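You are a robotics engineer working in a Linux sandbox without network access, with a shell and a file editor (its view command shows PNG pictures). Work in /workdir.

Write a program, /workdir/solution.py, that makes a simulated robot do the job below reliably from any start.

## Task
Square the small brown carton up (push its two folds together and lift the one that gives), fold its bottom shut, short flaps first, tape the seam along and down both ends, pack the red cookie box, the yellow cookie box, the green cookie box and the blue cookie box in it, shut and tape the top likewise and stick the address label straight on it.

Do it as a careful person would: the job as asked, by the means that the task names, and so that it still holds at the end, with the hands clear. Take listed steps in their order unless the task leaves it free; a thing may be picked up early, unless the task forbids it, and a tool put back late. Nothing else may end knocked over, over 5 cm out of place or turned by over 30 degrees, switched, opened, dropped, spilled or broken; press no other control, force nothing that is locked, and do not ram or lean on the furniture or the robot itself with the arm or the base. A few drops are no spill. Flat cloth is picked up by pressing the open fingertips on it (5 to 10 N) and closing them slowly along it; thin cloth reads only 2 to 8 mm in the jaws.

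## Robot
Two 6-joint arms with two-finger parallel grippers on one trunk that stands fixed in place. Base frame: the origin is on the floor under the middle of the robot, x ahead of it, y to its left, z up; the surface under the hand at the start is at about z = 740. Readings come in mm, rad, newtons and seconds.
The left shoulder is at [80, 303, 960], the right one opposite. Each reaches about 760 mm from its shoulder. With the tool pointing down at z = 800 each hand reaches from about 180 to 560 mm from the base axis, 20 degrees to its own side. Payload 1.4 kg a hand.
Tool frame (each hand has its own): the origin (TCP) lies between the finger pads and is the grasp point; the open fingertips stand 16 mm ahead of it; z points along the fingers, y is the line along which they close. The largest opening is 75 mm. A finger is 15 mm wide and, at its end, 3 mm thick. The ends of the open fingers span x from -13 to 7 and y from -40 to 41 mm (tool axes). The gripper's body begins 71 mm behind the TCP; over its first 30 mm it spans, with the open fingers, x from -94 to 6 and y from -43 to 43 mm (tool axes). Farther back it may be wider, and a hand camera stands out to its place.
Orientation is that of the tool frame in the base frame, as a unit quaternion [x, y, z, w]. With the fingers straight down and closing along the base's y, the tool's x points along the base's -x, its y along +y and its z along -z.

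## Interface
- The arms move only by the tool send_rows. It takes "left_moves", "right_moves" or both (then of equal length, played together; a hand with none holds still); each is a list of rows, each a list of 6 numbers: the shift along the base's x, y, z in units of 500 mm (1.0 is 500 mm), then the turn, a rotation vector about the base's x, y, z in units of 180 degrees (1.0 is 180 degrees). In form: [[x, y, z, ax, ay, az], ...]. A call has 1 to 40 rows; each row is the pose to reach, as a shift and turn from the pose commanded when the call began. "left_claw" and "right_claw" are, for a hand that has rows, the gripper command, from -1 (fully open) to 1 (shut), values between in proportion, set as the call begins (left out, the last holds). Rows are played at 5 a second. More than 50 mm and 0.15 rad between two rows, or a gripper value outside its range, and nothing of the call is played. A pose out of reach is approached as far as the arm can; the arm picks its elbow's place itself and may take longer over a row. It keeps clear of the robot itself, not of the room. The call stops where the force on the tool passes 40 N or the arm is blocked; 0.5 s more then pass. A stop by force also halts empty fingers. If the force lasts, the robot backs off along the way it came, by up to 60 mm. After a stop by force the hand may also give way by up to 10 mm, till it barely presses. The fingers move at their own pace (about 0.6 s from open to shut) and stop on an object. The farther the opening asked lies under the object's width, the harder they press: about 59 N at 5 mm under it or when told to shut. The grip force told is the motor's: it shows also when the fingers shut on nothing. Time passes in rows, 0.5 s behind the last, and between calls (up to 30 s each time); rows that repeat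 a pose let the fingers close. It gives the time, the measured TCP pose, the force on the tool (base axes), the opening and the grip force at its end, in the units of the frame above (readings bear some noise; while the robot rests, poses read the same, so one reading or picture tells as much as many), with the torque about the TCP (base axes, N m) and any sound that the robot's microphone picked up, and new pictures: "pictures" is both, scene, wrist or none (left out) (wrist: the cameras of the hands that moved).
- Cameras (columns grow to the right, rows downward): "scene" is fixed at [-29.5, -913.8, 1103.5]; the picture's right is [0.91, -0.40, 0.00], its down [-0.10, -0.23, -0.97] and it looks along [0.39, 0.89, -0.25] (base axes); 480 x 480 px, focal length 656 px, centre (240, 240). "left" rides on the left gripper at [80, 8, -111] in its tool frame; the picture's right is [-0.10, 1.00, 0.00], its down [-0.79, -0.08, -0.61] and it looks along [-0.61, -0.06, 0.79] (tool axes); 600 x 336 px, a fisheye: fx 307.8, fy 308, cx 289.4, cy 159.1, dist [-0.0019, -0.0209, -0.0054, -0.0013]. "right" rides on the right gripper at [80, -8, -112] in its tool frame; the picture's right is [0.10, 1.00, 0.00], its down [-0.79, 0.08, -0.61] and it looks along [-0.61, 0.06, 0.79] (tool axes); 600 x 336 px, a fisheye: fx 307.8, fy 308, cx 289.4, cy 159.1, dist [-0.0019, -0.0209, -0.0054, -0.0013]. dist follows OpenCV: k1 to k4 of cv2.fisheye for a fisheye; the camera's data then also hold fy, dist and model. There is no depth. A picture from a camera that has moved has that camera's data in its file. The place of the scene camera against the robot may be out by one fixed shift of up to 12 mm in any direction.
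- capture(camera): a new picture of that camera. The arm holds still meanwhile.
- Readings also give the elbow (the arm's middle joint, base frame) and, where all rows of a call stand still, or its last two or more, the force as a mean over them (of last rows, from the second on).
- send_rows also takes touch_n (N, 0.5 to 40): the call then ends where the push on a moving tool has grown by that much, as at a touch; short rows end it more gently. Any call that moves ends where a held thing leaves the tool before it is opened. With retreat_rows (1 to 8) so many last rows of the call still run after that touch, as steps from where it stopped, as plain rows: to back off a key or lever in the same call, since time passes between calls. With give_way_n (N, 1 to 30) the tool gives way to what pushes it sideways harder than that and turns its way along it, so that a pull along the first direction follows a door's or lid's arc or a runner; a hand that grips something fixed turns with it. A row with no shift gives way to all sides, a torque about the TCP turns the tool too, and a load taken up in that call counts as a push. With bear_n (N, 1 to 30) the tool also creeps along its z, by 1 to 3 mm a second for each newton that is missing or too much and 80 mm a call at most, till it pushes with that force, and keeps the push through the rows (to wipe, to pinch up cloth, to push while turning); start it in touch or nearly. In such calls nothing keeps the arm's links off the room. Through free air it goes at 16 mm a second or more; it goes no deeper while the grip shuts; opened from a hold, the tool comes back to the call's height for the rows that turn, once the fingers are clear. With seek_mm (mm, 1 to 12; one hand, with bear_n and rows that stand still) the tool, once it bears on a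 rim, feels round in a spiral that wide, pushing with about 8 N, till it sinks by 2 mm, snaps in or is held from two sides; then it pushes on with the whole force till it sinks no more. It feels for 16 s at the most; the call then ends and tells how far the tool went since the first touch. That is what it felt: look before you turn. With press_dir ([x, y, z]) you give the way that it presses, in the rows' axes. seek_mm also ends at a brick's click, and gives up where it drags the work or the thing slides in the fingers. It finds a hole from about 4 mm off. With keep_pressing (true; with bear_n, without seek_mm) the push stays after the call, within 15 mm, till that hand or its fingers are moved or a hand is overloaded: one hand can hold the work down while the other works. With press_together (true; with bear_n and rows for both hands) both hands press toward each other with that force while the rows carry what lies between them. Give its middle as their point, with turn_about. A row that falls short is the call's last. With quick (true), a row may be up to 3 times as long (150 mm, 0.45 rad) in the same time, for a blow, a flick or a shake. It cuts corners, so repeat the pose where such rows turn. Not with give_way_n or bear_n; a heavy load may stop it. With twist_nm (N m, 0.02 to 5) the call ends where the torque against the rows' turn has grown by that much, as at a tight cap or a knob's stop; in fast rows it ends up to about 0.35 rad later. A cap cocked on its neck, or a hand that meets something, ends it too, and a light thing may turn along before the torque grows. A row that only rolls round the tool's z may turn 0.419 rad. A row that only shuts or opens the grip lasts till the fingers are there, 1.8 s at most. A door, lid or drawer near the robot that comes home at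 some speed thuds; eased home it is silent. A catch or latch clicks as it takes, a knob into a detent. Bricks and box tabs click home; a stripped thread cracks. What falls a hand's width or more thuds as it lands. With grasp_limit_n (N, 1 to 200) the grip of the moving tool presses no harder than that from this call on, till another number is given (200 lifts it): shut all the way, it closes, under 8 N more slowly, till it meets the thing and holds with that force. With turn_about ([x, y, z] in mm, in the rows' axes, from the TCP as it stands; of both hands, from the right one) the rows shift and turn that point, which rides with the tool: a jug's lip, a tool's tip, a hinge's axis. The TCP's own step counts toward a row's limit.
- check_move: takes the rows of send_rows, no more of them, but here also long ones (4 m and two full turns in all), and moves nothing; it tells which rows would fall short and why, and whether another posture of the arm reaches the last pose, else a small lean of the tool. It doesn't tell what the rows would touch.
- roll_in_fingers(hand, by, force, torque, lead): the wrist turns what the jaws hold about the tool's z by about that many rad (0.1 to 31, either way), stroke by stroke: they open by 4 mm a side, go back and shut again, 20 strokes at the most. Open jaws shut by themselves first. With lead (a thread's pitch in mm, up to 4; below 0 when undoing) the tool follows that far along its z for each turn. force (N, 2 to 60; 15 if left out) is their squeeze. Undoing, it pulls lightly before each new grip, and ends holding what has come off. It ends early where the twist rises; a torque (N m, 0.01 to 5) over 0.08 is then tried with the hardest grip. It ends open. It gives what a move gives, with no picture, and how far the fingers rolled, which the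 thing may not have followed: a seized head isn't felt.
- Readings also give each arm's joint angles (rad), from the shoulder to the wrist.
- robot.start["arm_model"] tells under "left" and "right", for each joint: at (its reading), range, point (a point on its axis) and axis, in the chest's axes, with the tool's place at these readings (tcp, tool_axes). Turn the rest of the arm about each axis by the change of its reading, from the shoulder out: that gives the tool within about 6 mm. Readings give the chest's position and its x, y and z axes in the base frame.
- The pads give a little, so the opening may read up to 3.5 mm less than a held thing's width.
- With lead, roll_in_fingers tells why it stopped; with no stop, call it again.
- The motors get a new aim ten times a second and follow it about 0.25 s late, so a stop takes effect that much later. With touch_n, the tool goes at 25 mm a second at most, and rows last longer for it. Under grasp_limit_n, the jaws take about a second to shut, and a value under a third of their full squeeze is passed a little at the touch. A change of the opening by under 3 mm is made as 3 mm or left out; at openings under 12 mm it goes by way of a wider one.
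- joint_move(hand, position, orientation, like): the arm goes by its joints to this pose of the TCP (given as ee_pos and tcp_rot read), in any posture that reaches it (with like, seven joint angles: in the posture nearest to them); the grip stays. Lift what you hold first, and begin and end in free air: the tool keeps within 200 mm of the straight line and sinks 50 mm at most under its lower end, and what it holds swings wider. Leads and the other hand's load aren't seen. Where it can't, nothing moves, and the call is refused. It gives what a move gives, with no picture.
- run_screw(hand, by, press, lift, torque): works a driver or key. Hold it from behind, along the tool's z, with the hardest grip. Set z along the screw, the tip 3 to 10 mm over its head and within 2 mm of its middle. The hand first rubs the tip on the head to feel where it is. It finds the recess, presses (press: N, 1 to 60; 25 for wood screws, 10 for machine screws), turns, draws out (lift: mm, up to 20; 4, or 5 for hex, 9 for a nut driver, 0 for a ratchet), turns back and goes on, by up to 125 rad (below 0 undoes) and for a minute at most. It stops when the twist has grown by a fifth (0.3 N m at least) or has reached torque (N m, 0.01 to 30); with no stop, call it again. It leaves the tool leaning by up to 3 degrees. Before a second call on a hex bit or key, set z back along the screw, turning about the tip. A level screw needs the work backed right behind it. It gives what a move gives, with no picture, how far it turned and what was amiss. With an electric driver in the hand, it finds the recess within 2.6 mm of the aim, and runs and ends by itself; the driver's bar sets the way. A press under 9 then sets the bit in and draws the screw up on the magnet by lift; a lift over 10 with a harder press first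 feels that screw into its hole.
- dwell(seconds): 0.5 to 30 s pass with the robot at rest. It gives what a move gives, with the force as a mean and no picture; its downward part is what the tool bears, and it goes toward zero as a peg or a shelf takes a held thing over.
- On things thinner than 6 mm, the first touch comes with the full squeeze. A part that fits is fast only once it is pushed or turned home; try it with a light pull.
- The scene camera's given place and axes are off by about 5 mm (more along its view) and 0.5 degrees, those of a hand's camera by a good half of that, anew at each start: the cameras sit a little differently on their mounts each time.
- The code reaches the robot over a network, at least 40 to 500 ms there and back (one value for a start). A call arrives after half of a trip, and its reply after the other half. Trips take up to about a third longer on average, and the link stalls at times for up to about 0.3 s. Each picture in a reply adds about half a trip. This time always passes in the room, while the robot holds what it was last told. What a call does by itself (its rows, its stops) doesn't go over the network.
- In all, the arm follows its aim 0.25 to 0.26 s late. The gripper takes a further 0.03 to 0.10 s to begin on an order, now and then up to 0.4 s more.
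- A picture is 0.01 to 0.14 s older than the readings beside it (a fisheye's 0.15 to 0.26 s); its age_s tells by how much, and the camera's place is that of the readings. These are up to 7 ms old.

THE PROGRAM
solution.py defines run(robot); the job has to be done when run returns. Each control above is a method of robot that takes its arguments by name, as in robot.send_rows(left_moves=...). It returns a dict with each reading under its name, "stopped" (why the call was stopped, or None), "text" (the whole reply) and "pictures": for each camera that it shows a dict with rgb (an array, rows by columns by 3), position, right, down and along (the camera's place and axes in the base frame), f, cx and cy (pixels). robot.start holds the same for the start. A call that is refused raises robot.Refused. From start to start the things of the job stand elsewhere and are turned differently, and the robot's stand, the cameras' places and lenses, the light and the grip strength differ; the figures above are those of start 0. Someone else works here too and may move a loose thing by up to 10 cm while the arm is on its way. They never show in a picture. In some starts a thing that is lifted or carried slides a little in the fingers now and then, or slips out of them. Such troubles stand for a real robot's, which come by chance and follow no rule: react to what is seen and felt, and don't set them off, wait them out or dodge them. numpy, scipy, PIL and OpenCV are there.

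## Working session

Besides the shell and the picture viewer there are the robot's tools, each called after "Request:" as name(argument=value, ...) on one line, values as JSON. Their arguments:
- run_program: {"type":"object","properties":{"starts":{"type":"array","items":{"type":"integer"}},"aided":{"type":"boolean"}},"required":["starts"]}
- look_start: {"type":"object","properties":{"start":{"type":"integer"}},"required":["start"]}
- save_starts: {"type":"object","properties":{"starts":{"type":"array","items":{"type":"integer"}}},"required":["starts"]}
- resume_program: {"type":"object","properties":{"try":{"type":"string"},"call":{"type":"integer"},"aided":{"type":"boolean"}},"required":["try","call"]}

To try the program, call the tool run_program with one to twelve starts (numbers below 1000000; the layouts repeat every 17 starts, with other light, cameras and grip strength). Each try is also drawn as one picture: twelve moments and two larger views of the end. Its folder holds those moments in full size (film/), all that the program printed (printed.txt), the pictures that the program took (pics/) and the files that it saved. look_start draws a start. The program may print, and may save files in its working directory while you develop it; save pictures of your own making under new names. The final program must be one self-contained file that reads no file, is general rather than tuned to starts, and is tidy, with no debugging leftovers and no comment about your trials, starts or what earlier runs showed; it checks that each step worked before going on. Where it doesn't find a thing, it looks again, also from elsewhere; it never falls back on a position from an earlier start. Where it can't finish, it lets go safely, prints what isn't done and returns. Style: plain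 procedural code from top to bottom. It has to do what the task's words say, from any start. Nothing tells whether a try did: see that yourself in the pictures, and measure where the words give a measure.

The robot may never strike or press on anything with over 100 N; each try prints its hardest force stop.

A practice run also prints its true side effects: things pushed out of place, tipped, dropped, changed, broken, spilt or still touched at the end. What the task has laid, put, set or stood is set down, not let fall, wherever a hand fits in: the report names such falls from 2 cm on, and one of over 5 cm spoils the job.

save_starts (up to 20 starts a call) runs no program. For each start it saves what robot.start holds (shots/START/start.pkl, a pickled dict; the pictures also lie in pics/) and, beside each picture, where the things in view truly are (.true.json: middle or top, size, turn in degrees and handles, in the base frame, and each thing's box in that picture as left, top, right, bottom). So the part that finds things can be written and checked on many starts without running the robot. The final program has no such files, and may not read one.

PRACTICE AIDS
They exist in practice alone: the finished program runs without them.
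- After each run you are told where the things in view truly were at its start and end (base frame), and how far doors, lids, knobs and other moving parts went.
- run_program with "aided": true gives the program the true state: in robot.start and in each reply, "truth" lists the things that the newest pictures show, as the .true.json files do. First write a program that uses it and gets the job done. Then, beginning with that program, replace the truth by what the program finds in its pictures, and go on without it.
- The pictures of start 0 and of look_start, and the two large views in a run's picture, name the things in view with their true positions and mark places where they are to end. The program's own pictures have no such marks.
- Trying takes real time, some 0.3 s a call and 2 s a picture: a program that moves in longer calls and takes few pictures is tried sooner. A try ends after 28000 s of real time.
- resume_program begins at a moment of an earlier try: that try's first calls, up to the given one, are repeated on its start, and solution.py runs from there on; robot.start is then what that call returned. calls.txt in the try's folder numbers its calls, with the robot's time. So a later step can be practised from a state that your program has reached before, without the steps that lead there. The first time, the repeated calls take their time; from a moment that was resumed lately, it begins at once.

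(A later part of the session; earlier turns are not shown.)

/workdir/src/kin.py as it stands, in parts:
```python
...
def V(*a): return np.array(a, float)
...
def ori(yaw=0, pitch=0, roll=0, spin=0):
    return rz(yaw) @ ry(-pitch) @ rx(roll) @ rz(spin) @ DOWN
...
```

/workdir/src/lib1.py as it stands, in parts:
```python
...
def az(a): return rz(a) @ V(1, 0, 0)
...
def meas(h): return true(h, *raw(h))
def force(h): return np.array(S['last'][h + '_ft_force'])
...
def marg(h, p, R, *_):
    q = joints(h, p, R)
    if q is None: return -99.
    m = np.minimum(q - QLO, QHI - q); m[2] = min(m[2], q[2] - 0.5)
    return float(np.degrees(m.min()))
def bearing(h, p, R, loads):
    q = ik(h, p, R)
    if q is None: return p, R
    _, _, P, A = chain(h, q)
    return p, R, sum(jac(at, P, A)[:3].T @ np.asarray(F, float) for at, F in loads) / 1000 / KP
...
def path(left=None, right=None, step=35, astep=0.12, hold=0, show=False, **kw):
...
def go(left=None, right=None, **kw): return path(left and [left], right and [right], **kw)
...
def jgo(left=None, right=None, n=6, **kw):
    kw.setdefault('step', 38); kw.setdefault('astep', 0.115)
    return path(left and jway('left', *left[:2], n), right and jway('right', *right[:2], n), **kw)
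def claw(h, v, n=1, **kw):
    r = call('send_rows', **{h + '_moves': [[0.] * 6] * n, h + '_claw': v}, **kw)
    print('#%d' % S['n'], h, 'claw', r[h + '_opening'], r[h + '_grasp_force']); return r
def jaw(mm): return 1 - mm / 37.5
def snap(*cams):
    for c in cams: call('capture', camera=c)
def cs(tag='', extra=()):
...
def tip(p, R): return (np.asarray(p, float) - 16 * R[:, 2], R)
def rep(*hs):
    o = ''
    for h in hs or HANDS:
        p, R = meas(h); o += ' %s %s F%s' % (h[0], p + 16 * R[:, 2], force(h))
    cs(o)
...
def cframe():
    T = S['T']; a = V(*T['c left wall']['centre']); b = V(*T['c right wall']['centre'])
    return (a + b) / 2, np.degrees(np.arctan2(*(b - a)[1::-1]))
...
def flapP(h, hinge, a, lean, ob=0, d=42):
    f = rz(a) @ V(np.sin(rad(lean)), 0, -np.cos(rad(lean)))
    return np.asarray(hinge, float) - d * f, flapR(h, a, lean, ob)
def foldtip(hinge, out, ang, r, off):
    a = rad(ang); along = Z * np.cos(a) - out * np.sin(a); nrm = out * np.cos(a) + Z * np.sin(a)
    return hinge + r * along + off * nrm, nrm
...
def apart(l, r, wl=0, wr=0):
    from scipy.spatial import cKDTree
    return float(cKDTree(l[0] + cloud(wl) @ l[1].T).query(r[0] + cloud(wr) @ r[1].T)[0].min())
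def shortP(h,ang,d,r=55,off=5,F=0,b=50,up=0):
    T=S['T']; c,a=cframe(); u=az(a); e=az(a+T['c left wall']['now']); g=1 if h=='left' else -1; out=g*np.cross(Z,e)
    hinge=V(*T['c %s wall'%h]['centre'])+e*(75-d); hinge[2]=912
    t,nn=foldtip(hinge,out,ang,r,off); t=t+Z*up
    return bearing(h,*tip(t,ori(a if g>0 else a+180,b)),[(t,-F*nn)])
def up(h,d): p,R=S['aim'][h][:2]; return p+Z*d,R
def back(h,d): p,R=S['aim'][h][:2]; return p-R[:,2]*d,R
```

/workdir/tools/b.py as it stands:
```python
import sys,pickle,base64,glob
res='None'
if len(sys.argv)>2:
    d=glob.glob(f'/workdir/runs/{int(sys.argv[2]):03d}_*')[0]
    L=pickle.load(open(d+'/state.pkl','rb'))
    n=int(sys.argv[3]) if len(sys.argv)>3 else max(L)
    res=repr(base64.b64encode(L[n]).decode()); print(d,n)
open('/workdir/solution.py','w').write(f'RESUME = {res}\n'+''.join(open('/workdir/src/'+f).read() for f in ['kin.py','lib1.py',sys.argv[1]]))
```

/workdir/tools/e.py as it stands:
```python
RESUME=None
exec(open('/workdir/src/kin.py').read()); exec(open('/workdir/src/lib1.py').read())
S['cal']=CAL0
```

```bash
cd /workdir; cat > src/p1.py <<'EOF'
def main():
    c0,a0=cframe(); c0[2]=914
    def G(c,a,b,F=0):
        H=c+az(a+90)*77-az(a)*76
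        p,R=flapP('left',H,a+90,b,58,52); return bearing('left',p,R,[(H,-F*Z)])
    print(G(c0,a0,59)[0],S['aim']['left'][0])
    go(left=G(c0,a0,28,1),hold=1); cs()
    jgo(right=tip(V(300,-260,1000),ori(60,40)),right_claw=1)
    c1=V(380,-40,920); a1=13
    path(left=[G(c0+(c1-c0)*s+Z*4,a0+(a1-a0)*s,28) for s in np.linspace(0,1,8)]+[G(c1-Z*6,a1,28,2)],hold=1); cs()
    c,a=cframe(); c[2]=914; n=az(a+90)
    def Q(ang,r=55,off=5,F=0,b=50,up=0):
        t,nn=foldtip(c-75*n-az(a)*10,-n,ang,r,off); t=t+Z*up
        return bearing('right',*tip(t,ori(a+70,b)),[(t,-F*nn)])
    print([round(marg('right',*Q(x))) for x in (0,30,60,90)],[round(apart(S['aim']['left'],Q(x))) for x in (0,30,60,90)])
    go(right=Q(0,55,45,up=20)); go(right=Q(0,55,15),hold=1); rep('right')
    for x,F in ((20,3),(40,4),(65,5),(80,5),(90,6)):
        go(right=Q(x,r=np.interp(x,(40,90),(55,45)),F=F),hold=1,step=8); rep('right')
    snap('scene')
    go(left=G(c,a,0,0),hold=1,step=10); rep('left')
    claw('left',jaw(24),3); go(left=back('left',60)); cs()
    def L(ang,r=55,off=5,F=0,b=55,up=0):
        t,nn=foldtip(c+75*n-az(a)*40,n,ang,r,off); t=t+Z*up
        return bearing('left',*tip(t,ori(a-90,b)),[(t,-F*nn)])
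    print([round(marg('left',*L(x))) for x in (0,30,60,90)],[round(apart(L(x),S['aim']['right'])) for x in (0,30,60,90)])
    go(left=(S['aim']['left'][0]+n*60,S['aim']['left'][1]))
    jgo(left=L(0,55,45),left_claw=1); go(left=L(0,55,15),hold=1); rep('left')
    for x,F in ((20,3),(40,4),(65,5),(80,5),(90,6)):
        go(left=L(x,r=np.interp(x,(40,90),(55,45)),F=F),hold=1,step=8); rep('left')
    snap('scene')
EOF
python3 tools/b.py p1.py 49 67
```

```text
/workdir/runs/049_start0 67
```

Request:
resume_program(try="049_start0", call=67, aided=true)

```text
start 0: the program ran to its end; ended at 177 s after 23 calls; force stops 0; side effects: post carton is still touched; post carton back is still touched; post carton front bottom is still touched; picture: runs/050_start0/film.png
truly, at the start (base frame, mm): small brown carton middle [350.0, 84.0, 741.0], turned -99.0 degrees; red cookie box middle [305.0, 311.0, 759.0], turned -77.0 degrees; small brown carton inside top [306.0, 91.0, 818.0], turned -99.0 degrees; yellow cookie box middle [413.0, 425.0, 759.0], turned -144.0 degrees; green cookie box middle [437.0, 292.0, 759.0], turned -54.0 degrees; blue cookie box middle [534.0, 454.0, 759.0], turned 179.0 degrees; address label middle [371.0, -434.0, 815.0], turned -90.0 degrees; small brown carton back bottom flap middle [239.0, -50.0, 750.0], turned to 0.0 degrees (shut 90.0, open 0.0); small brown carton back wall middle [326.0, -64.0, 750.0], turned to 178.0 degrees (shut 90.0, open 0.0); small brown carton right wall middle [322.0, -89.0, 744.0], turned to 2.0 degrees (shut 90.0, open 0.0); small brown carton front bottom flap middle [263.0, 98.0, 741.0], turned to 0.0 degrees (shut 90.0, open 0.0); small brown carton left bottom flap middle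 [271.0, 122.0, 748.0], turned to 0.0 degrees (shut 90.0, open 0.0); small brown carton left wall middle [354.0, 108.0, 748.0], turned to 2.0 degrees (shut 90.0, open 0.0); small brown carton back top flap middle [413.0, -78.0, 750.0], turned to 0.0 degrees (shut 90.0, open 0.0); small brown carton right top flap middle [405.0, -103.0, 744.0], turned to -0.0 degrees (shut 90.0, open 0.0); small brown carton front top flap middle [437.0, 70.0, 741.0], turned to 0.0 degrees (shut 90.0, open 0.0)
truly, at the end (base frame, mm): small brown carton middle [411.0, -122.0, 862.0], turned 23.0 degrees; red cookie box middle [305.0, 311.0, 759.0], turned -77.0 degrees; yellow cookie box middle [413.0, 425.0, 759.0], turned -144.0 degrees; address label middle [371.0, -434.0, 815.0], turned -90.0 degrees; small brown carton back bottom flap middle [346.0, 15.0, 950.0], turned to 2.8 degrees (shut 90.0, open 0.0); small brown carton front bottom flap middle [407.0, -112.0, 948.0], turned to 16.3 degrees (shut 90.0, open 0.0); small brown carton back wall middle [346.0, 17.0, 863.0], turned to 88.2 degrees (shut 90.0, open 0.0); small brown carton left bottom flap middle [318.0, -77.0, 919.0], turned to 74.0 degrees (shut 90.0, open 0.0); small brown carton right bottom flap middle [437.0, -28.0, 909.0], turned to 90.3 degrees (shut 90.0, open 0.0); small brown carton left wall middle [285.0, -93.0, 862.0], turned to 91.8 degrees (shut 90.0, open 0.0); small brown carton front top flap middle [406.0, -110.0, 776.0], turned to 18.2 degrees (shut 90.0, open 0.0); small brown carton back top flap middle [341.0, 27.0, 776.0], turned to -16.6 degrees (shut 90.0, open 0.0); small brown carton left top flap middle [285.0, -92.0, 778.0], turned to -0.3 degrees (shut 90.0, open 0.0); red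 tape gun middle [444.0, -260.0, 769.0], turned 20.0 degrees; small brown carton right top flap middle [471.0, -12.0, 778.0], turned to 0.3 degrees (shut 90.0, open 0.0); label feeder middle [397.0, -434.0, 777.0], turned -90.0 degrees
truly, parts that move: small brown carton back bottom flap turns from 90 (shut) to 0 (open) degrees: 0 at the start, -0.7 to 59.4 on the way, 2.8 at the end; small brown carton back wall turns from 90 (shut) to 0 (open) degrees: 178 at the start, 87 to 178 on the way, 88.2 at the end; small brown carton right wall turns from 90 (shut) to 0 (open) degrees: 2 at the start, 2 to 93 on the way, 91.8 at the end; small brown carton front bottom flap turns from 90 (shut) to 0 (open) degrees: 0 at the start, -4.5 to 16.3 on the way, 16.3 at the end; small brown carton left bottom flap turns from 90 (shut) to 0 (open) degrees: 0 at the start, 0 to 90.9 on the way, 74 at the end; small brown carton left wall turns from 90 (shut) to 0 (open) degrees: 2 at the start, 2 to 93 on the way, 91.8 at the end; small brown carton back top flap turns from 90 (shut) to 0 (open) degrees: 0 at the start, -16.6 to 5.5 on the way, -16.6 at the end; small brown carton right top flap turns from 90 (shut) to 0 (open) degrees: -0 at the start, -0 to 0.3 on the way, 0.3 at the end
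[344.2  59.9 940.8] [342.6  65.1 940. ]
#68  mid [314. -20. 865.] y-88 t90 th=87.4 Bb=28 Fb=-1 Lb=80 Rb=90 
!! margin left -4 [ 70.  38.  69.  92. 151.  76.] row 21 of 24
#70  mid [384. -50. 866.] y13 t90 th=87.4 Bb=24 Bt=2 Fb=-1 Lb=78 Rb=90 
[33, 39, 44, 44] [72, 49, 30, 28]
#72  r [ 393.5 -138.8  968.5] F[ 2.8 -0.1  1. ] mid [384. -49. 866.] y13 t90 th=87.4 Bb=24 Bt=2 Fb=-1 Lb=78 Rb=90 
#73  r [ 389.2 -118.8  962.6] F[ 2.6 -4.3  0.4] mid [380. -38. 865.] y14 t90 th=87.3 Bb=25 Bt=2 Ft=-1 Lb=78 Rb=90 
#74  r [ 389.1 -114.3  947.1] F[ 3.5 -6.9 -0.2] mid [380. -34. 866.] y15 t90 th=87.3 Bb=26 Bt=2 Ft=-2 Lb=78 Rb=90 
#75  r [ 393.1 -111.2  930.2] F[  3.3 -11.1   5.7] mid [380. -32. 865.] y15 t90 th=87.4 Bb=27 Bt=2 Fb=1 Ft=-2 Lb=79 Rb=90 
#76  r [ 396.8 -109.9  923.4] F[  2.3 -10.4   8. ] mid [380. -31. 865.] y15 t90 th=87.6 Bb=27 Bt=3 Fb=2 Ft=-2 Lb=79 Rb=90 
#77  r [ 399.3 -109.8  915.9] F[ 1.8 -7.7  8.9] mid [380. -31. 865.] y15 t90 th=87.7 Bb=27 Bt=3 Fb=4 Ft=-2 Lb=80 Rb=90 
#79  l [301.2  31.9 956.5] F[-2.2  0.5  3.8] mid [379. -23. 865.] y13 t90 th=88 Bb=6 Bt=6 Fb=4 Ft=-2 Lb=78 Rb=90 
#80 left claw 24.4 1.8
#81  mid [360.  -9. 865.] y20 t90 th=87.5 Bb=17 Ft=-1 Lb=73 Rb=90 
[52, 55, 55, 53] [114, 87, 62, 48]
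#84  l [321.8  40.5 959.6] F[-3.   6.4  0.6] mid [362. -12. 865.] y20 t90 th=87.6 Bb=17 Fb=1 Ft=1 Lb=73 Rb=90 
#85  l [316.8  27.9 939.5] F[-4.2 12.   1.1] mid [369. -30. 865.] y19 t90 th=89.6 Bb=11 Bt=-3 Fb=9 Ft=8 Lb=73 Rb=90 
#86  l [306.7  24.  913. ] F[-4.6 11.5  1.6] mid [370. -35. 865.] y21 t90 th=90.3 Bb=8 Bt=-3 Fb=11 Ft=10 Lb=74 Rb=90 
#87  l [308.1  12.1 908.3] F[-6.8 14.4 12.2] mid [374. -44. 864.] y23 t90 th=91.2 Bb=5 Bt=-9 Fb=14 Ft=13 Lb=74 Rb=90 
#88  l [309.5   5.  906.3] F[-6.9 17.2 17.7] mid [377. -51. 863.] y23 t90 th=91.8 Bb=3 Bt=-14 Fb=16 Ft=18 Lb=74 Rb=90 
#89  l [309.9   3.9 904.2] F[-6.8 16.8 21. ] mid [378. -52. 862.] y23 t90 th=91.8 Bb=3 Bt=-17 Fb=16 Ft=18 Lb=74 Rb=90 
calls 90
```

```bash
cd /workdir
python3 - <<'EOF'
s=open('/workdir/src/lib1.py').read()
s=s.replace("def shortP(h,ang,d,r=55,off=5,F=0,b=50,up=0):","def shortP(h,ang,d,r=55,off=5,F=0,b=50,up=0,roll=0):").replace("ori(a if g>0 else a+180,b))","ori(a if g>0 else a+180,b,g*roll))")
open('/workdir/src/lib1.py','w').write(s)
EOF
cat > src/p1.py <<'EOF'
def short(h):
    P=lambda x,r,**k: shortP(h,x,np.interp(x,(100,150),(22,40)),r,b=np.interp(x,(90,150),(50,30)),roll=22,**k)
    jgo(**{h:P(0,60,off=35,up=50),h+'_claw':1})
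    go(**{h:P(0,60,off=15)},hold=1); rep(h)
    for x,r in ((25,60),(45,58),(70,52),(90,48),(110,45),(130,42),(150,40)):
        go(**{h:P(x,r,F=min(1+x/20,4))},hold=1,step=8); rep(h)
    path(**{h:[P(x,45) for x in (135,110,85)]+[P(70,45,up=75)]},step=15); rep(h)
def main():
    short('left')
    claw('right',jaw(30),3)
    go(right=back('right',70)); jgo(right=shortP('right',0,30,60,45,up=60),right_claw=1); cs()
    c0,a0=cframe(); c0[2]=914
    def G(c,a,b,F=0):
        H=c+az(a+90)*77-az(a)*78
        p,R=flapP('left',H,a+90,b,50,50); return bearing('left',p,R,[(H,-F*Z)])
    g=G(c0,a0,0)
    jgo(left=(g[0]-g[1][:,2]*70,g[1]),left_claw=jaw(24)); go(left=g,hold=1); cs(); claw('left',1,4); cs()
    short('right')
    jgo(right=tip(V(300,-260,1000),ori(60,40)),right_claw=1)
    c1=V(380,-50,920); a1=22
    path(left=[G(c0+(c1-c0)*s+Z*4,a0+(a1-a0)*s,0) for s in np.linspace(0,1,8)]+[G(c1-Z*6,a1,0,2)],hold=1); cs()
    c,a=cframe(); c[2]=914; n=az(a+90)
    def Q(ang,r=55,off=5,F=0,b=50,up=0):
        t,nn=foldtip(c-75*n-az(a)*10,-n,ang,r,off); t=t+Z*up
        return bearing('right',*tip(t,ori(a+65,b)),[(t,-F*nn)])
    go(right=Q(0,55,45,up=20)); go(right=Q(0,55,15),hold=1); rep('right')
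    for x,F in ((20,3),(40,4),(65,5),(80,5),(90,6)):
        go(right=Q(x,r=np.interp(x,(40,90),(55,45)),F=F),hold=1,step=8); rep('right')
    snap('scene')
EOF
python3 tools/b.py p1.py 43 30
```

```text
/workdir/runs/043_start0 30
```

Request:
resume_program(try="043_start0", call=30, aided=true)

```text
start 0: the program crashed; ended at 105 s after 28 calls; force stops 0; side effects: post carton back bottom is still touched; post carton front top is still touched; post carton front bottom is still touched; picture: runs/051_start0/film.png
truly, at the start (base frame, mm): small brown carton middle [350.0, 84.0, 741.0], turned -99.0 degrees; red cookie box middle [305.0, 311.0, 759.0], turned -77.0 degrees; small brown carton inside top [306.0, 91.0, 818.0], turned -99.0 degrees; yellow cookie box middle [413.0, 425.0, 759.0], turned -144.0 degrees; green cookie box middle [437.0, 292.0, 759.0], turned -54.0 degrees; blue cookie box middle [534.0, 454.0, 759.0], turned 179.0 degrees; address label middle [371.0, -434.0, 815.0], turned -90.0 degrees; small brown carton back bottom flap middle [239.0, -50.0, 750.0], turned to 0.0 degrees (shut 90.0, open 0.0); small brown carton back wall middle [326.0, -64.0, 750.0], turned to 178.0 degrees (shut 90.0, open 0.0); small brown carton right wall middle [322.0, -89.0, 744.0], turned to 2.0 degrees (shut 90.0, open 0.0); small brown carton front bottom flap middle [263.0, 98.0, 741.0], turned to 0.0 degrees (shut 90.0, open 0.0); small brown carton left bottom flap middle [271.0, 122.0, 748.0], turned to 0.0 degrees (shut 90.0, open 0.0); small brown carton left wall middle [354.0, 108.0, 748.0], turned to 2.0 degrees (shut 90.0, open 0.0); small brown carton back top flap middle [413.0, -78.0, 750.0], turned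 to 0.0 degrees (shut 90.0, open 0.0); small brown carton right top flap middle [405.0, -103.0, 744.0], turned to -0.0 degrees (shut 90.0, open 0.0); small brown carton front top flap middle [437.0, 70.0, 741.0], turned to 0.0 degrees (shut 90.0, open 0.0)
truly, at the end (base frame, mm): small brown carton middle [199.0, -162.0, 939.0], turned -121.0 degrees; red cookie box middle [305.0, 311.0, 759.0], turned -77.0 degrees; small brown carton inside top [259.0, -216.0, 978.0], turned -121.0 degrees; yellow cookie box middle [413.0, 425.0, 759.0], turned -144.0 degrees; green cookie box middle [437.0, 292.0, 759.0], turned -54.0 degrees; blue cookie box middle [534.0, 454.0, 759.0], turned 179.0 degrees; address label middle [371.0, -434.0, 815.0], turned -90.0 degrees; small brown carton back bottom flap middle [294.0, -293.0, 1002.0], turned to 5.7 degrees (shut 90.0, open 0.0); small brown carton back wall middle [311.0, -265.0, 920.0], turned to 104.0 degrees (shut 90.0, open 0.0); small brown carton left top flap middle [316.0, -105.0, 889.0], turned to 1.5 degrees (shut 90.0, open 0.0); small brown carton left wall middle [304.0, -133.0, 967.0], turned to 76.0 degrees (shut 90.0, open 0.0); small brown carton left bottom flap middle [290.0, -163.0, 1045.0], turned to 2.9 degrees (shut 90.0, open 0.0); small brown carton right bottom flap middle [193.0, -324.0, 970.0], turned to -1.1 degrees (shut 90.0, open 0.0); small brown carton front top flap middle [214.0, -133.0, 858.0], turned to 1.0 degrees (shut 90.0, open 0.0); small brown carton front bottom flap middle [187.0, -193.0, 1021.0], turned to 1.9 degrees (shut 90.0, open 0.0); small brown carton right wall middle [207.0, -295.0, 892.0], turned to 76.0 degrees (shut 90.0, open 0.0)
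truly, parts that move: small brown carton back bottom flap turns from 90 (shut) to 0 (open) degrees: 0 at the start, -2.6 to 54 on the way, 5.7 at the end; small brown carton back wall turns from 90 (shut) to 0 (open) degrees: 178 at the start, 45 to 178 on the way, 104 at the end; small brown carton right wall turns from 90 (shut) to 0 (open) degrees: 2 at the start, 2 to 135 on the way, 76 at the end; small brown carton front bottom flap turns from 90 (shut) to 0 (open) degrees: 0 at the start, 0 to 1.9 on the way, 1.9 at the end; small brown carton left bottom flap turns from 90 (shut) to 0 (open) degrees: 0 at the start, -2.4 to 14.5 on the way, 2.9 at the end; small brown carton left wall turns from 90 (shut) to 0 (open) degrees: 2 at the start, 2 to 135 on the way, 76 at the end; small brown carton back top flap turns from 90 (shut) to 0 (open) degrees: 0 at the start, 0 to 21.3 on the way, 6.4 at the end; small brown carton right top flap turns from 90 (shut) to 0 (open) degrees: -0 at the start, -0 to -0 on the way, -0 at the end
-24.  132.   91.   37. -123.] row 2 of 4
#48 r at [ 232.6 -316.5 1038.6] err [33.5 60.4 57. ] [ 1.6 -2.1  8.8] F [ 0.7 -0.8  1. ] op 2.0
     right hand out of reach, approached as far as the arm can: row 1 (row 1: joint 4 at its end (1 is at the shoulder); short by 27.0 mm and 0.035 rad)
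#48  r [ 242.2 -307.3 1029.6] F[ 0.7 -0.8  1. ] mid [ 230. -240.  954.] y-116 t77 th=63.3 Bb=1 Ft=1 Lb=3 Lt=2 Rb=1 
#49  r [ 236.7 -338.5  972.3] F[-0.3  0.8  6.4] mid [ 244. -262.  907.] y-126 t79 th=52.6 Ft=1 Lb=3 Lt=1 Rb=2 
#50  r [ 246.5 -359.2  972.4] F[-1.5  0.6 10.8] mid [ 254. -282.  912.] y-136 t85 th=60.6 Bb=10 Ft=1 Lb=3 Lt=1 Rb=-2 
#51  r [ 269.4 -377.8  969.2] F[-2.4 -1.1 13.5] mid [ 254. -307.  914.] y-140 t94 th=73.9 Bb=29 Ft=1 Lb=3 Lt=2 Rb=-6 
#52  r [ 283.  -392.1  963.9] F[ 0.1 -0.2 15.5] mid [ 257. -326.  918.] y-140 t100 th=76.4 Bb=41 Ft=1 Lb=3 Lt=2 Rb=-8 
#53  r [ 293.7 -396.   959.8] F[ 2.   0.9 14.6] mid [ 261. -332.  918.] y-139 t103 th=78.3 Bb=44 Ft=1 Lb=3 Lt=2 Rb=-7 
#54  r [ 302.4 -397.2  954.7] F[ 5.7  1.2 17.2] mid [ 265. -336.  918.] y-139 t106 th=80.1 Bb=49 Ft=1 Lb=3 Lt=2 Rb=-7 
#55  r [ 302.1 -404.8  949. ] F[ 5.1  1.8 15.4] mid [ 266. -344.  918.] y-141 t108 th=80 Bb=54 Bt=6 Lb=3 Lt=1 Rb=-9 
#56  r [ 260.9 -421.7 1006.1] F[ 1.1  1.5 -2.2] mid [ 252. -347.  938.] y-149 t89 th=82.3 Bb=16 Fb=2 Ft=1 Lb=3 Lt=1 Rb=-2 
#58 l at [261.8 -30.3 920.7] err [-17.  -22.5 -43.3] [-2.   2.  -5.1] F [0.4 1.  1.7] op 0.0
     the left forearm leant on something, up to 5 N: 
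#58  mid [ 256. -214.  930.] y-121 t92 th=76 Bb=6 Fb=2 Ft=1 Lb=3 Lt=2 Rb=-1 
!! margin right -28 [ 77.   7. 103. 115. 123. 146.] row 16 of 17
calls 58
Traceback (most recent call last):
  File "solution.py", line 102, in run
    try: main()
         ~~~~^^
  File "solution.py", line 282, in main
    go(right=Q(0,55,45,up=20)); go(right=Q(0,55,15),hold=1); rep('right')
    ~~^^^^^^^^^^^^^^^^^^^^^^^^
  File "solution.py", line 184, in go
    def go(left=None, right=None, **kw): return path(left and [left], right and [right], **kw)
                                                ~~~~^^^^^^^^^^^^^^^^^^^^^^^^^^^^^^^^^^^^^^^^^^
  File "solution.py", line 148, in path
    if min(m) < -6: raise RuntimeError('reach')
                    ^^^^^^^^^^^^^^^^^^^^^^^^^^^
RuntimeError: reach
```

```bash
cd /workdir; head -30 runs/051_start0/printed.txt
```

```text
#32  l [376.2 112.7 971.6] F[0.8 0.1 0.7] mid [321.   6. 866.] y-90 t90 th=79.5 
#33  l [368.8  81.2 961.8] F[0.2 3.3 0.7] mid [320. -10. 866.] y-90 t90 th=90.8 Lb=14 
#34  l [366.   73.5 935.6] F[-1.2  7.1  1. ] mid [324. -30. 865.] y-91 t90 th=99.9 Lb=14 
#35  l [372.5  56.2 905.3] F[-2.6  4.5  0.4] mid [344. -72. 866.] y-91 t90 th=132.3 Bt=2 Lb=2 
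#36  l [400.7  46.7 903.4] F[-6.   8.8  9.7] mid [368. -82. 868.] y-94 t91 th=135 Bb=6 Bt=12 Lb=-2 Lt=-6 
#37  l [423.6  40.6 901. ] F[-10.3  12.4  10.6] mid [372. -90. 868.] y-100 t92 th=135 Bb=6 Bt=14 Lb=-2 Lt=-8 
#38  l [433.3  41.3 898.3] F[-10.4  16.4  14. ] mid [379. -99. 867.] y-102 t92 th=135 Bb=6 Bt=21 Lb=-2 Lt=-13 
#39 l at [430.   52.5 911.9] err [-7.2 45.  19.1] [0.2 4.2 6.1] F [-10.4  16.5  15. ] op 0.0
     left hand out of reach, approached as far as the arm can: row 2 (row 2: the arm would meet the other arm; short by 3.0 mm and 0.07 rad)
#39  l [434.4  44.6 898.7] F[-10.4  16.5  15. ] mid [ 379. -101.  866.] y-102 t92 th=135 Bb=6 Bt=21 Lb=-2 Lt=-14 
#40 l at [430.   52.4 911.9] err [ -31.9   46.6 -104.8] [19.9  1.2  5.3] F [-10.4  17.   15.5] op 0.0
     left hand out of reach, approached as far as the arm can: row 1 (row 1: the arm would meet the other arm; short by 20.0 mm and 0.052 rad)
#40  l [434.4  44.5 898.7] F[-10.4  17.   15.5] mid [ 379. -101.  866.] y-102 t92 th=135 Bb=6 Bt=21 Lb=-2 Lt=-14 
#41 right claw 30.8 2.2
#42 r at [417.4 -72.9 953.8] err [ 21.4  -1.7 -63.1] [-4.3 -3.5 -3.7] F [ 5.3 -3.6 -1.6] op 30.8
     right hand out of reach, approached as far as the arm can: row 1 (row 1: the arm would meet the other arm; short by 29.0 mm and 0.0 rad)
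#43  mid [ 272. -162.  959.] y-112 t87 th=97 Bb=-3 Bt=7 Lb=3 Lt=-1 
#45  mid [ 260. -200.  952.] y-114 t89 th=98.2 Bb=1 Bt=7 Lb=3 Lt=2 
#46 left claw 0.0 45.2
#46  mid [ 260. -199.  952.] y-114 t88 th=96.6 Bt=7 Lb=3 Lt=2 
!! margin right -5 [ -64.  -24.  132.   91.   37. -123.] row 2 of 4
#48 r at [ 232.6 -316.5 1038.6] err [33.5 60.4 57. ] [ 1.6 -2.1  8.8] F [ 0.7 -0.8  1. ] op 2.0
     right hand out of reach, approached as far as the arm can: row 1 (row 1: joint 4 at its end (1 is at the shoulder); short by 27.0 mm and 0.035 rad)
#48  r [ 242.2 -307.3 1029.6] F[ 0.7 -0.8  1. ] mid [ 230. -240.  954.] y-116 t77 th=63.3 Bb=1 Ft=1 Lb=3 Lt=2 Rb=1 
#49  r [ 236.7 -338.5  972.3] F[-0.3  0.8  6.4] mid [ 244. -262.  907.] y-126 t79 th=52.6 Ft=1 Lb=3 Lt=1 Rb=2 
#50  r [ 246.5 -359.2  972.4] F[-1.5  0.6 10.8] mid [ 254. -282.  912.] y-136 t85 th=60.6 Bb=10 Ft=1 Lb=3 Lt=1 Rb=-2 
#51  r [ 269.4 -377.8  969.2] F[-2.4 -1.1 13.5] mid [ 254. -307.  914.] y-140 t94 th=73.9 Bb=29 Ft=1 Lb=3 Lt=2 Rb=-6 
#52  r [ 283.  -392.1  963.9] F[ 0.1 -0.2 15.5] mid [ 257. -326.  918.] y-140 t100 th=76.4 Bb=41 Ft=1 Lb=3 Lt=2 Rb=-8 
#53  r [ 293.7 -396.   959.8] F[ 2.   0.9 14.6] mid [ 261. -332.  918.] y-139 t103 th=78.3 Bb=44 Ft=1 Lb=3 Lt=2 Rb=-7 
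#54  r [ 302.4 -397.2  954.7] F[ 5.7  1.2 17.2] mid [ 265. -336.  918.] y-139 t106 th=80.1 Bb=49 Ft=1 Lb=3 Lt=2 Rb=-7 
```

```bash
cd /workdir
cat > src/p1.py <<'EOF'
def short(h,c,a,d0,d1,top=150):
    g=1 if h=='left' else -1; u=az(a); n=az(a+90)
    def P(x,r,off=5,F=0,up=0):
        t,nn=foldtip(c-g*100*u+n*(75-np.interp(x,(45,110),(d0,d1)))-2*Z,-g*u,x,r,off); t=t+Z*up
        return bearing(h,*tip(t,ori(a if g>0 else a+180,np.interp(x,(90,150),(50,30)))),[(t,-F*nn)])
    jgo(**{h:P(0,60,off=35,up=50),h+'_claw':1})
    go(**{h:P(0,60,off=15)},hold=1); rep(h)
    for x,r in ((25,60),(45,58),(70,52),(90,48),(110,45),(130,42),(top,40)):
        go(**{h:P(x,r,F=min(1+x/20,4))},hold=1,step=8); rep(h)
    path(**{h:[P(x,45) for x in (135,110,85)]+[P(70,45,up=75)]},step=15); rep(h)
def main():
    T=S['T']; a=cframe()[1]; c=V(*T['c back wall']['centre'])-az(a+90)*76.5; c[2]=914
    w=V(*T['c left wall']['centre']); w[2]=955
    R=ori(a+90,20); p=c-az(a)*101.5+Z*41; R0=ori(a+90-5,20)
    jgo(left=(w-R0[:,2]*70,R0),left_claw=jaw(34)); go(left=(w,R0),hold=1); cs()
    go(left=bearing('left',p,R,[(p,-3*Z)]),left_claw=1,hold=3); rep()
    claw('right',jaw(30),3); go(right=back('right',70)); cs()
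    short('right',c,a,75,75)
    def G(c,a,b,F=0):
        H=c+az(a+90)*76.5+az(a)*60
        p,R=flapP('right',H,a+90,b,35,45); return bearing('right',p,R,[(H,-F*Z)])
    g=G(c,a,0)
    jgo(right=(g[0]-g[1][:,2]*70,g[1]),right_claw=jaw(28)); go(right=g,hold=1); cs(); go(right=G(c,a,0,2),right_claw=1,hold=3); cs()
    claw('left',jaw(30),3); go(left=back('left',70)); cs()
    short('left',c,a,35,70)
    snap('scene')
EOF
python3 tools/b.py p1.py 43 30
```

```text
/workdir/runs/043_start0 30
```

Request:
resume_program(try="043_start0", call=30, aided=true)

```text
start 0: the program ran to its end; ended at 106 s after 31 calls; force stops 0; side effects: post carton right bottom is still touched; picture: runs/052_start0/film.png
truly, at the start (base frame, mm): small brown carton middle [350.0, 84.0, 741.0], turned -99.0 degrees; red cookie box middle [305.0, 311.0, 759.0], turned -77.0 degrees; small brown carton inside top [306.0, 91.0, 818.0], turned -99.0 degrees; yellow cookie box middle [413.0, 425.0, 759.0], turned -144.0 degrees; green cookie box middle [437.0, 292.0, 759.0], turned -54.0 degrees; blue cookie box middle [534.0, 454.0, 759.0], turned 179.0 degrees; address label middle [371.0, -434.0, 815.0], turned -90.0 degrees; small brown carton back bottom flap middle [239.0, -50.0, 750.0], turned to 0.0 degrees (shut 90.0, open 0.0); small brown carton back wall middle [326.0, -64.0, 750.0], turned to 178.0 degrees (shut 90.0, open 0.0); small brown carton right wall middle [322.0, -89.0, 744.0], turned to 2.0 degrees (shut 90.0, open 0.0); small brown carton front bottom flap middle [263.0, 98.0, 741.0], turned to 0.0 degrees (shut 90.0, open 0.0); small brown carton left bottom flap middle [271.0, 122.0, 748.0], turned to 0.0 degrees (shut 90.0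, open 0.0); small brown carton left wall middle [354.0, 108.0, 748.0], turned to 2.0 degrees (shut 90.0, open 0.0); small brown carton back top flap middle [413.0, -78.0, 750.0], turned to 0.0 degrees (shut 90.0, open 0.0); small brown carton right top flap middle [405.0, -103.0, 744.0], turned to -0.0 degrees (shut 90.0, open 0.0); small brown carton front top flap middle [437.0, 70.0, 741.0], turned to 0.0 degrees (shut 90.0, open 0.0)
truly, at the end (base frame, mm): small brown carton middle [287.0, -4.0, 865.0], turned -39.0 degrees; red cookie box middle [305.0, 311.0, 759.0], turned -77.0 degrees; small brown carton inside top [335.0, 55.0, 910.0], turned -39.0 degrees; yellow cookie box middle [413.0, 425.0, 759.0], turned -144.0 degrees; green cookie box middle [437.0, 292.0, 759.0], turned -54.0 degrees; blue cookie box middle [534.0, 454.0, 759.0], turned 179.0 degrees; address label middle [371.0, -434.0, 815.0], turned -90.0 degrees; small brown carton right bottom flap middle [436.0, -39.0, 950.0], turned to 2.4 degrees (shut 90.0, open 0.0); small brown carton left bottom flap middle [286.0, 72.0, 946.0], turned to 25.5 degrees (shut 90.0, open 0.0); small brown carton right wall middle [437.0, -41.0, 865.0], turned to 59.1 degrees (shut 90.0, open 0.0); small brown carton back bottom flap middle [430.0, 51.0, 953.0], turned to -1.5 degrees (shut 90.0, open 0.0); small brown carton front bottom flap middle [280.0, -14.0, 951.0], turned to -18.3 degrees (shut 90.0, open 0.0); small brown carton back wall middle [430.0, 51.0, 865.0], turned to 120.9 degrees (shut 90.0, open 0.0); small brown carton left wall middle [280.0, 87.0, 865.0], turned to 59.1 degrees (shut 90.0, open 0.0); small brown carton right top flap middle [437.0, -42.0, 781.0], turned to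 -1.5 degrees (shut 90.0, open 0.0); small brown carton front top flap middle [288.0, -4.0, 778.0], turned to 1.2 degrees (shut 90.0, open 0.0)
truly, parts that move: small brown carton back bottom flap turns from 90 (shut) to 0 (open) degrees: 0 at the start, -4.7 to 1 on the way, -1.5 at the end; small brown carton back wall turns from 90 (shut) to 0 (open) degrees: 178 at the start, 91.2 to 178 on the way, 120.9 at the end; small brown carton right wall turns from 90 (shut) to 0 (open) degrees: 2 at the start, 2 to 88.8 on the way, 59.1 at the end; small brown carton front bottom flap turns from 90 (shut) to 0 (open) degrees: 0 at the start, -36.6 to 0.8 on the way, -18.3 at the end; small brown carton left bottom flap turns from 90 (shut) to 0 (open) degrees: 0 at the start, -0.6 to 49.8 on the way, 25.5 at the end; small brown carton left wall turns from 90 (shut) to 0 (open) degrees: 2 at the start, 2 to 88.8 on the way, 59.1 at the end; small brown carton back top flap turns from 90 (shut) to 0 (open) degrees: 0 at the start, -2.3 to 1.2 on the way, -2.3 at the end; small brown carton right top flap turns from 90 (shut) to 0 (open) degrees: -0 at the start, -1.9 to -0 on the way, -1.5 at the end
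#32  mid [321.   6. 866.] y-90 t90 th=79.5 
#33  l [323.8  94.2 937.1] F[-0.9  0.8 -0.3] r [397.9 -39.9 940.3] F[1.3 1.6 3.5] mid [320.  -6. 866.] y-90 t90 th=88.8 Bb=1 
#34 right claw 30.0 0.0
#35  mid [320.  -6. 866.] y-89 t90 th=88.6 Bb=1 Ft=1 
#37  r [ 319.  -122.8  971.3] F[ 1.  -0.5  0.5] mid [323.  -6. 866.] y-88 t90 th=87.1 Bb=1 
#38  r [319.6 -86.8 966.4] F[ 0.2 -1.1  0. ] mid [356.   4. 868.] y-68 t91 th=67.3 Bb=1 Ft=1 Lb=2 Rb=2 
#39  r [321.1 -77.  946.7] F[ 1.2 -2.2 -0.1] mid [357.  11. 870.] y-66 t92 th=66 Bb=1 Lb=6 Rb=2 
#40  r [317.4 -72.4 919.4] F[ 1.2 -2.1  1. ] mid [361.  12. 868.] y-64 t91 th=63.7 Bb=1 Lb=4 Rb=2 
#41  r [319.8 -71.6 904.4] F[-1.1 -2.2  2. ] mid [364.  14. 866.] y-63 t90 th=61.8 Bb=1 Lb=2 Rb=3 
#42  r [325.5 -76.1 899.8] F[-1.  -3.4  4.4] mid [366.  18. 866.] y-61 t90 th=60.3 Bb=1 Lb=3 Rb=2 
#43  r [332.  -82.4 898.9] F[-1.4 -6.   8.7] mid [368.  20. 865.] y-60 t90 th=58.7 Bb=1 Lb=3 Rb=2 
#44  r [336.4 -91.2 898.8] F[-0.7 -5.  11.1] mid [370.  22. 865.] y-59 t90 th=57.8 Bb=1 Lb=3 Rb=2 Rt=-1 
#45  r [ 319.3  -67.4 1006.4] F[-0.5 -0.1 -0.9] mid [366.  20. 865.] y-60 t90 th=60.5 Bb=1 Ft=-1 Lb=3 Rb=1 
#47  mid [374.  24. 865.] y-56 t90 th=56.3 Lb=3 Rb=6 Rt=-2 
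#48  mid [374.  24. 865.] y-55 t90 th=55.4 Lb=3 Rb=5 Rt=-2 
#49 left claw 30.1 0.3
#50  mid [370.  32. 865.] y-52 t90 th=61.2 Bt=1 Lb=1 Rb=2 Rt=-2 
#52  l [363.5 104.7 981.6] F[-0.4  2.6  7.1] mid [370.  32. 865.] y-53 t90 th=61.3 Bt=1 Fb=-4 Lb=13 Rb=2 Rt=-1 
#53  l [360.   67.6 980. ] F[-0.6  4.4  5.4] mid [370.  14. 865.] y-52 t90 th=46.8 Bb=-3 Bt=-2 Fb=-10 Lb=17 Rb=8 Rt=-1 
#54  l [357.4  48.1 972.9] F[-2.6  4.1  7.7] mid [370.  10. 865.] y-52 t90 th=44.4 Bb=-4 Bt=-2 Fb=-21 Lb=30 Rb=8 Rt=-1 
#55  l [356.6  40.  959.7] F[0.3 3.5 9.4] mid [370.  10. 865.] y-52 t90 th=44.3 Bb=-4 Bt=-2 Fb=-32 Lb=41 Rb=8 Rt=-1 
#56  l [355.8  37.8 956.8] F[-0.3  5.6 15. ] mid [370.  10. 865.] y-52 t90 th=44.3 Bb=-4 Fb=-35 Lb=44 Rb=8 Rt=-1 
#57  l [354.7  36.2 950.9] F[-1.1  7.2 19.3] mid [368.   8. 865.] y-52 t90 th=45.3 Bb=-5 Fb=-36 Lb=46 Rb=9 Rt=-1 
#58  l [359.7  36.9 948.8] F[-2.5  6.1 20.9] mid [372.   8. 865.] y-52 t90 th=47.9 Bb=-4 Fb=-36 Lb=47 Rb=9 Rt=-1 
#59  l [369.7  40.9 945.3] F[-3.   2.9 20.4] mid [380.   8. 865.] y-52 t90 th=51.5 Bb=-4 Fb=-37 Lb=50 Rb=9 Rt=-2 
#60  l [ 345.6   51.2 1009.4] F[-2.1  0.4 -0.4] mid [358.  23. 865.] y-39 t90 th=59.1 Bb=-2 Fb=-18 Ft=1 Lb=26 Rb=2 Rt=-2 
calls 61
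```

```bash
cd /workdir
cat > src/p1.py <<'EOF'
def main():
    t=V(350,150,750); L=bearing('left',*tip(t,ori(-20,10)),[(t,-18*Z)])
    jgo(left=tip(t+Z*40,ori(-20,10)),right=tip(V(330,-60,830),ori(20,0)),left_claw=1,right_claw=1); go(left=L,hold=2,step=10); rep('left')
    for yaw,b,ro,x in ((20,0,0,330),(20,15,0,330),(20,30,0,350),(20,45,0,380),(20,-15,0,300),(20,-30,0,280),(70,-40,0,280),(20,10,25,330),(20,10,45,330)):
        R=ori(yaw,b,ro); t=V(x,-90,751); d=az(yaw+90) if ro==0 else az(yaw)
        if marg('right',*tip(t+Z*30,R))<2: print('skip',yaw,b,ro); continue
        jgo(right=tip(t+Z*40,R),n=3)
        N=10; B=lambda s,f: bearing('right',*tip(t+d*s,R),[(t+d*s,-N*Z+f*d)])
        go(right=B(0,0),hold=2,step=10); p0=meas('right')[0]; o='b%d r%d z%.1f N%.1f '%(b,ro,(p0+16*meas('right')[1][:,2])[2],force('right')[2])
        for f in (2,4,6,9,13):
            go(right=B(0,f),hold=2); F=force('right'); o+='| %.1f/%.1f s%.1f '%(-F@d,F[2],(meas('right')[0]-p0)@d)
        print(o); go(right=B(0,0)); go(right=tip(t+Z*40,R))
    cs()
EOF
python3 tools/b.py p1.py
```

```text
(no output)
```

Request:
run_program(starts=[0], aided=true)

```text
start 0: the program ran to its end; ended at 97 s after 74 calls; force stops 1, the hardest at 40 N; side effects: none; picture: runs/053_start0/film.png
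truly, at the start (base frame, mm): small brown carton middle [350.0, 84.0, 741.0], turned -99.0 degrees; red cookie box middle [305.0, 311.0, 759.0], turned -77.0 degrees; small brown carton inside top [306.0, 91.0, 818.0], turned -99.0 degrees; yellow cookie box middle [413.0, 425.0, 759.0], turned -144.0 degrees; green cookie box middle [437.0, 292.0, 759.0], turned -54.0 degrees; blue cookie box middle [534.0, 454.0, 759.0], turned 179.0 degrees; address label middle [371.0, -434.0, 815.0], turned -90.0 degrees; small brown carton back bottom flap middle [239.0, -50.0, 750.0], turned to 0.0 degrees (shut 90.0, open 0.0); small brown carton back wall middle [326.0, -64.0, 750.0], turned to 178.0 degrees (shut 90.0, open 0.0); small brown carton right wall middle [322.0, -89.0, 744.0], turned to 2.0 degrees (shut 90.0, open 0.0); small brown carton front bottom flap middle [263.0, 98.0, 741.0], turned to 0.0 degrees (shut 90.0, open 0.0); small brown carton left bottom flap middle [271.0, 122.0, 748.0], turned to 0.0 degrees (shut 90.0, open 0.0); small brown carton left wall middle [354.0, 108.0, 748.0], turned to 2.0 degrees (shut 90.0, open 0.0); small brown carton back top flap middle [413.0, -78.0, 750.0], turned to 0.0 degrees (shut 90.0, open 0.0); small brown carton right top flap middle [405.0, -103.0, 744.0], turned to -0.0 degrees (shut 90.0, open 0.0); small brown carton front top flap middle [437.0, 70.0, 741.0], turned to 0.0 degrees (shut 90.0, open 0.0)
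truly, at the end (base frame, mm): small brown carton middle [370.0, 132.0, 741.0], turned -96.0 degrees; red cookie box middle [305.0, 311.0, 759.0], turned -77.0 degrees; small brown carton inside top [325.0, 136.0, 818.0], turned -96.0 degrees; yellow cookie box middle [413.0, 425.0, 759.0], turned -144.0 degrees; green cookie box middle [433.0, 307.0, 759.0], turned -61.0 degrees; blue cookie box middle [534.0, 454.0, 759.0], turned 179.0 degrees; address label middle [371.0, -434.0, 815.0], turned -90.0 degrees; small brown carton left wall middle [372.0, 157.0, 748.0], turned to 2.0 degrees (shut 90.0, open 0.0); small brown carton left bottom flap middle [288.0, 165.0, 748.0], turned to 0.0 degrees (shut 90.0, open 0.0); small brown carton front bottom flap middle [282.0, 141.0, 742.0], turned to 0.0 degrees (shut 90.0, open 0.0); small brown carton right wall middle [353.0, -42.0, 744.0], turned to 2.0 degrees (shut 90.0, open 0.0); small brown carton back wall middle [355.0, -17.0, 750.0], turned to 178.0 degrees (shut 90.0, open 0.0); small brown carton right bottom flap middle [269.0, -34.0, 744.0], turned to 0.0 degrees (shut 90.0, open 0.0); small brown carton left top flap middle [456.0, 149.0, 748.0], turned to 0.0 degrees (shut 90.0, open 0.0); small brown carton back bottom flap middle [268.0, -9.0, 750.0], turned to 0.0 degrees (shut 90.0, open 0.0); small brown carton right top flap middle [437.0, -50.0, 744.0], turned to 0.0 degrees (shut 90.0, open 0.0)
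truly, parts that move: small brown carton back bottom flap turns from 90 (shut) to 0 (open) degrees: 0 at the start, 0 to 0 on the way, 0 at the end; small brown carton back wall turns from 90 (shut) to 0 (open) degrees: 178 at the start, 178 to 178 on the way, 178 at the end; small brown carton right wall turns from 90 (shut) to 0 (open) degrees: 2 at the start, 2 to 2 on the way, 2 at the end; small brown carton front bottom flap turns from 90 (shut) to 0 (open) degrees: 0 at the start, 0 to 0 on the way, 0 at the end; small brown carton left bottom flap turns from 90 (shut) to 0 (open) degrees: 0 at the start, 0 to 0 on the way, 0 at the end; small brown carton left wall turns from 90 (shut) to 0 (open) degrees: 2 at the start, 2 to 2.1 on the way, 2 at the end; small brown carton back top flap turns from 90 (shut) to 0 (open) degrees: 0 at the start, 0 to 0 on the way, 0 at the end; small brown carton right top flap turns from 90 (shut) to 0 (open) degrees: -0 at the start, -0 to -0 on the way, 0 at the end
#2  l [329.9 160.3 744.7] F[-0.4  1.2 19.9] mid [338.  10. 746.] y-99 t0 th=2.1 
b0 r0 z750.5 N12.8 | 2.9/9.6 s3.1 | 3.0/8.3 s3.6 | 6.6/6.8 s4.6 | 3.6/3.9 s30.8 | -0.2/0.5 s66.7 
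b15 r0 z751.5 N16.3 | 3.2/15.2 s1.5 | 4.0/14.0 s2.4 | 5.8/12.2 s2.9 | 5.6/6.8 s26.8 | 1.1/0.7 s65.4 
!! shelf right 14 row 3 of 6
#22 r at [ 323.4 -107.   768.8] err [-19.  -14.2   4. ] [-2.8  4.2  0.2] F [0.2 0.2 0.5] op 0.0
    stopped in row 4 (right hand): the force on the tool passed its limit at 40 N (the readings are from after the stop); the commanded pose is now the measured one
!! shelf right 13 row 0 of 3
b30 r0 z754.4 N0.5 | 3.9/25.5 s0.7 | 5.7/23.5 s1.6 | 7.4/22.0 s2.6 | 9.5/18.1 s4.6 | 3.1/2.8 s53.1 
!! shelf right 13 row 0 of 1
b45 r0 z750.3 N24.7 | 4.0/23.3 s2.9 | 6.2/19.5 s4.4 | 6.2/16.3 s5.9 | 5.3/12.1 s16.7 | 4.1/7.1 s51.7 
b-15 r0 z749.7 N11.3 | 2.8/11.8 s3.0 | 4.7/10.4 s3.7 | 4.6/9.0 s5.5 | 6.6/8.6 s15.4 | 4.7/6.4 s45.6 
b-30 r0 z751.1 N13.6 | 2.7/12.3 s2.0 | 4.1/11.5 s2.7 | 5.0/9.6 s3.8 | 5.2/8.7 s15.3 | 6.0/9.0 s36.6 
skip 70 -40 0
b10 r25 z747.6 N14.3 | 3.1/11.5 s1.2 | 5.7/8.2 s9.8 | 4.0/4.7 s37.5 | 1.4/0.0 s75.6 | 2.0/0.1 s107.4 
b10 r45 z747.8 N13.8 | 4.3/9.9 s2.2 | 4.3/10.9 s4.2 | 4.9/9.1 s19.1 | 3.4/4.6 s51.3 | 0.5/0.2 s87.7 
#74  mid [362.  58. 746.] y-96 t0 th=2 
calls 74
```

```bash
cd /workdir
cat > src/p1.py <<'EOF'
def main():
    c=V(320,-6,914); a=-90; h='right'
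    g=-1; u=az(a); n=az(a+90)
    def P(x,r,off=5,F=0,up=0,b=50,d=75):
        t,nn=foldtip(c-g*100*u+n*(75-d)-2*Z,-g*u,x,r,off); t=t+Z*up
        return bearing(h,*tip(t,ori(a if g>0 else a+180,b)),[(t,-F*nn)])
    jgo(**{h:P(0,55,off=35,up=50),h+'_claw':1})
    for off in (15,10,7,4,1,-2,-6,-10,-15,-20):
        go(right=P(0,55,off=off),hold=1,step=3); rep(h)
    snap('scene','right')
EOF
python3 tools/b.py p1.py 52 35
```

```text
/workdir/runs/052_start0 35
```

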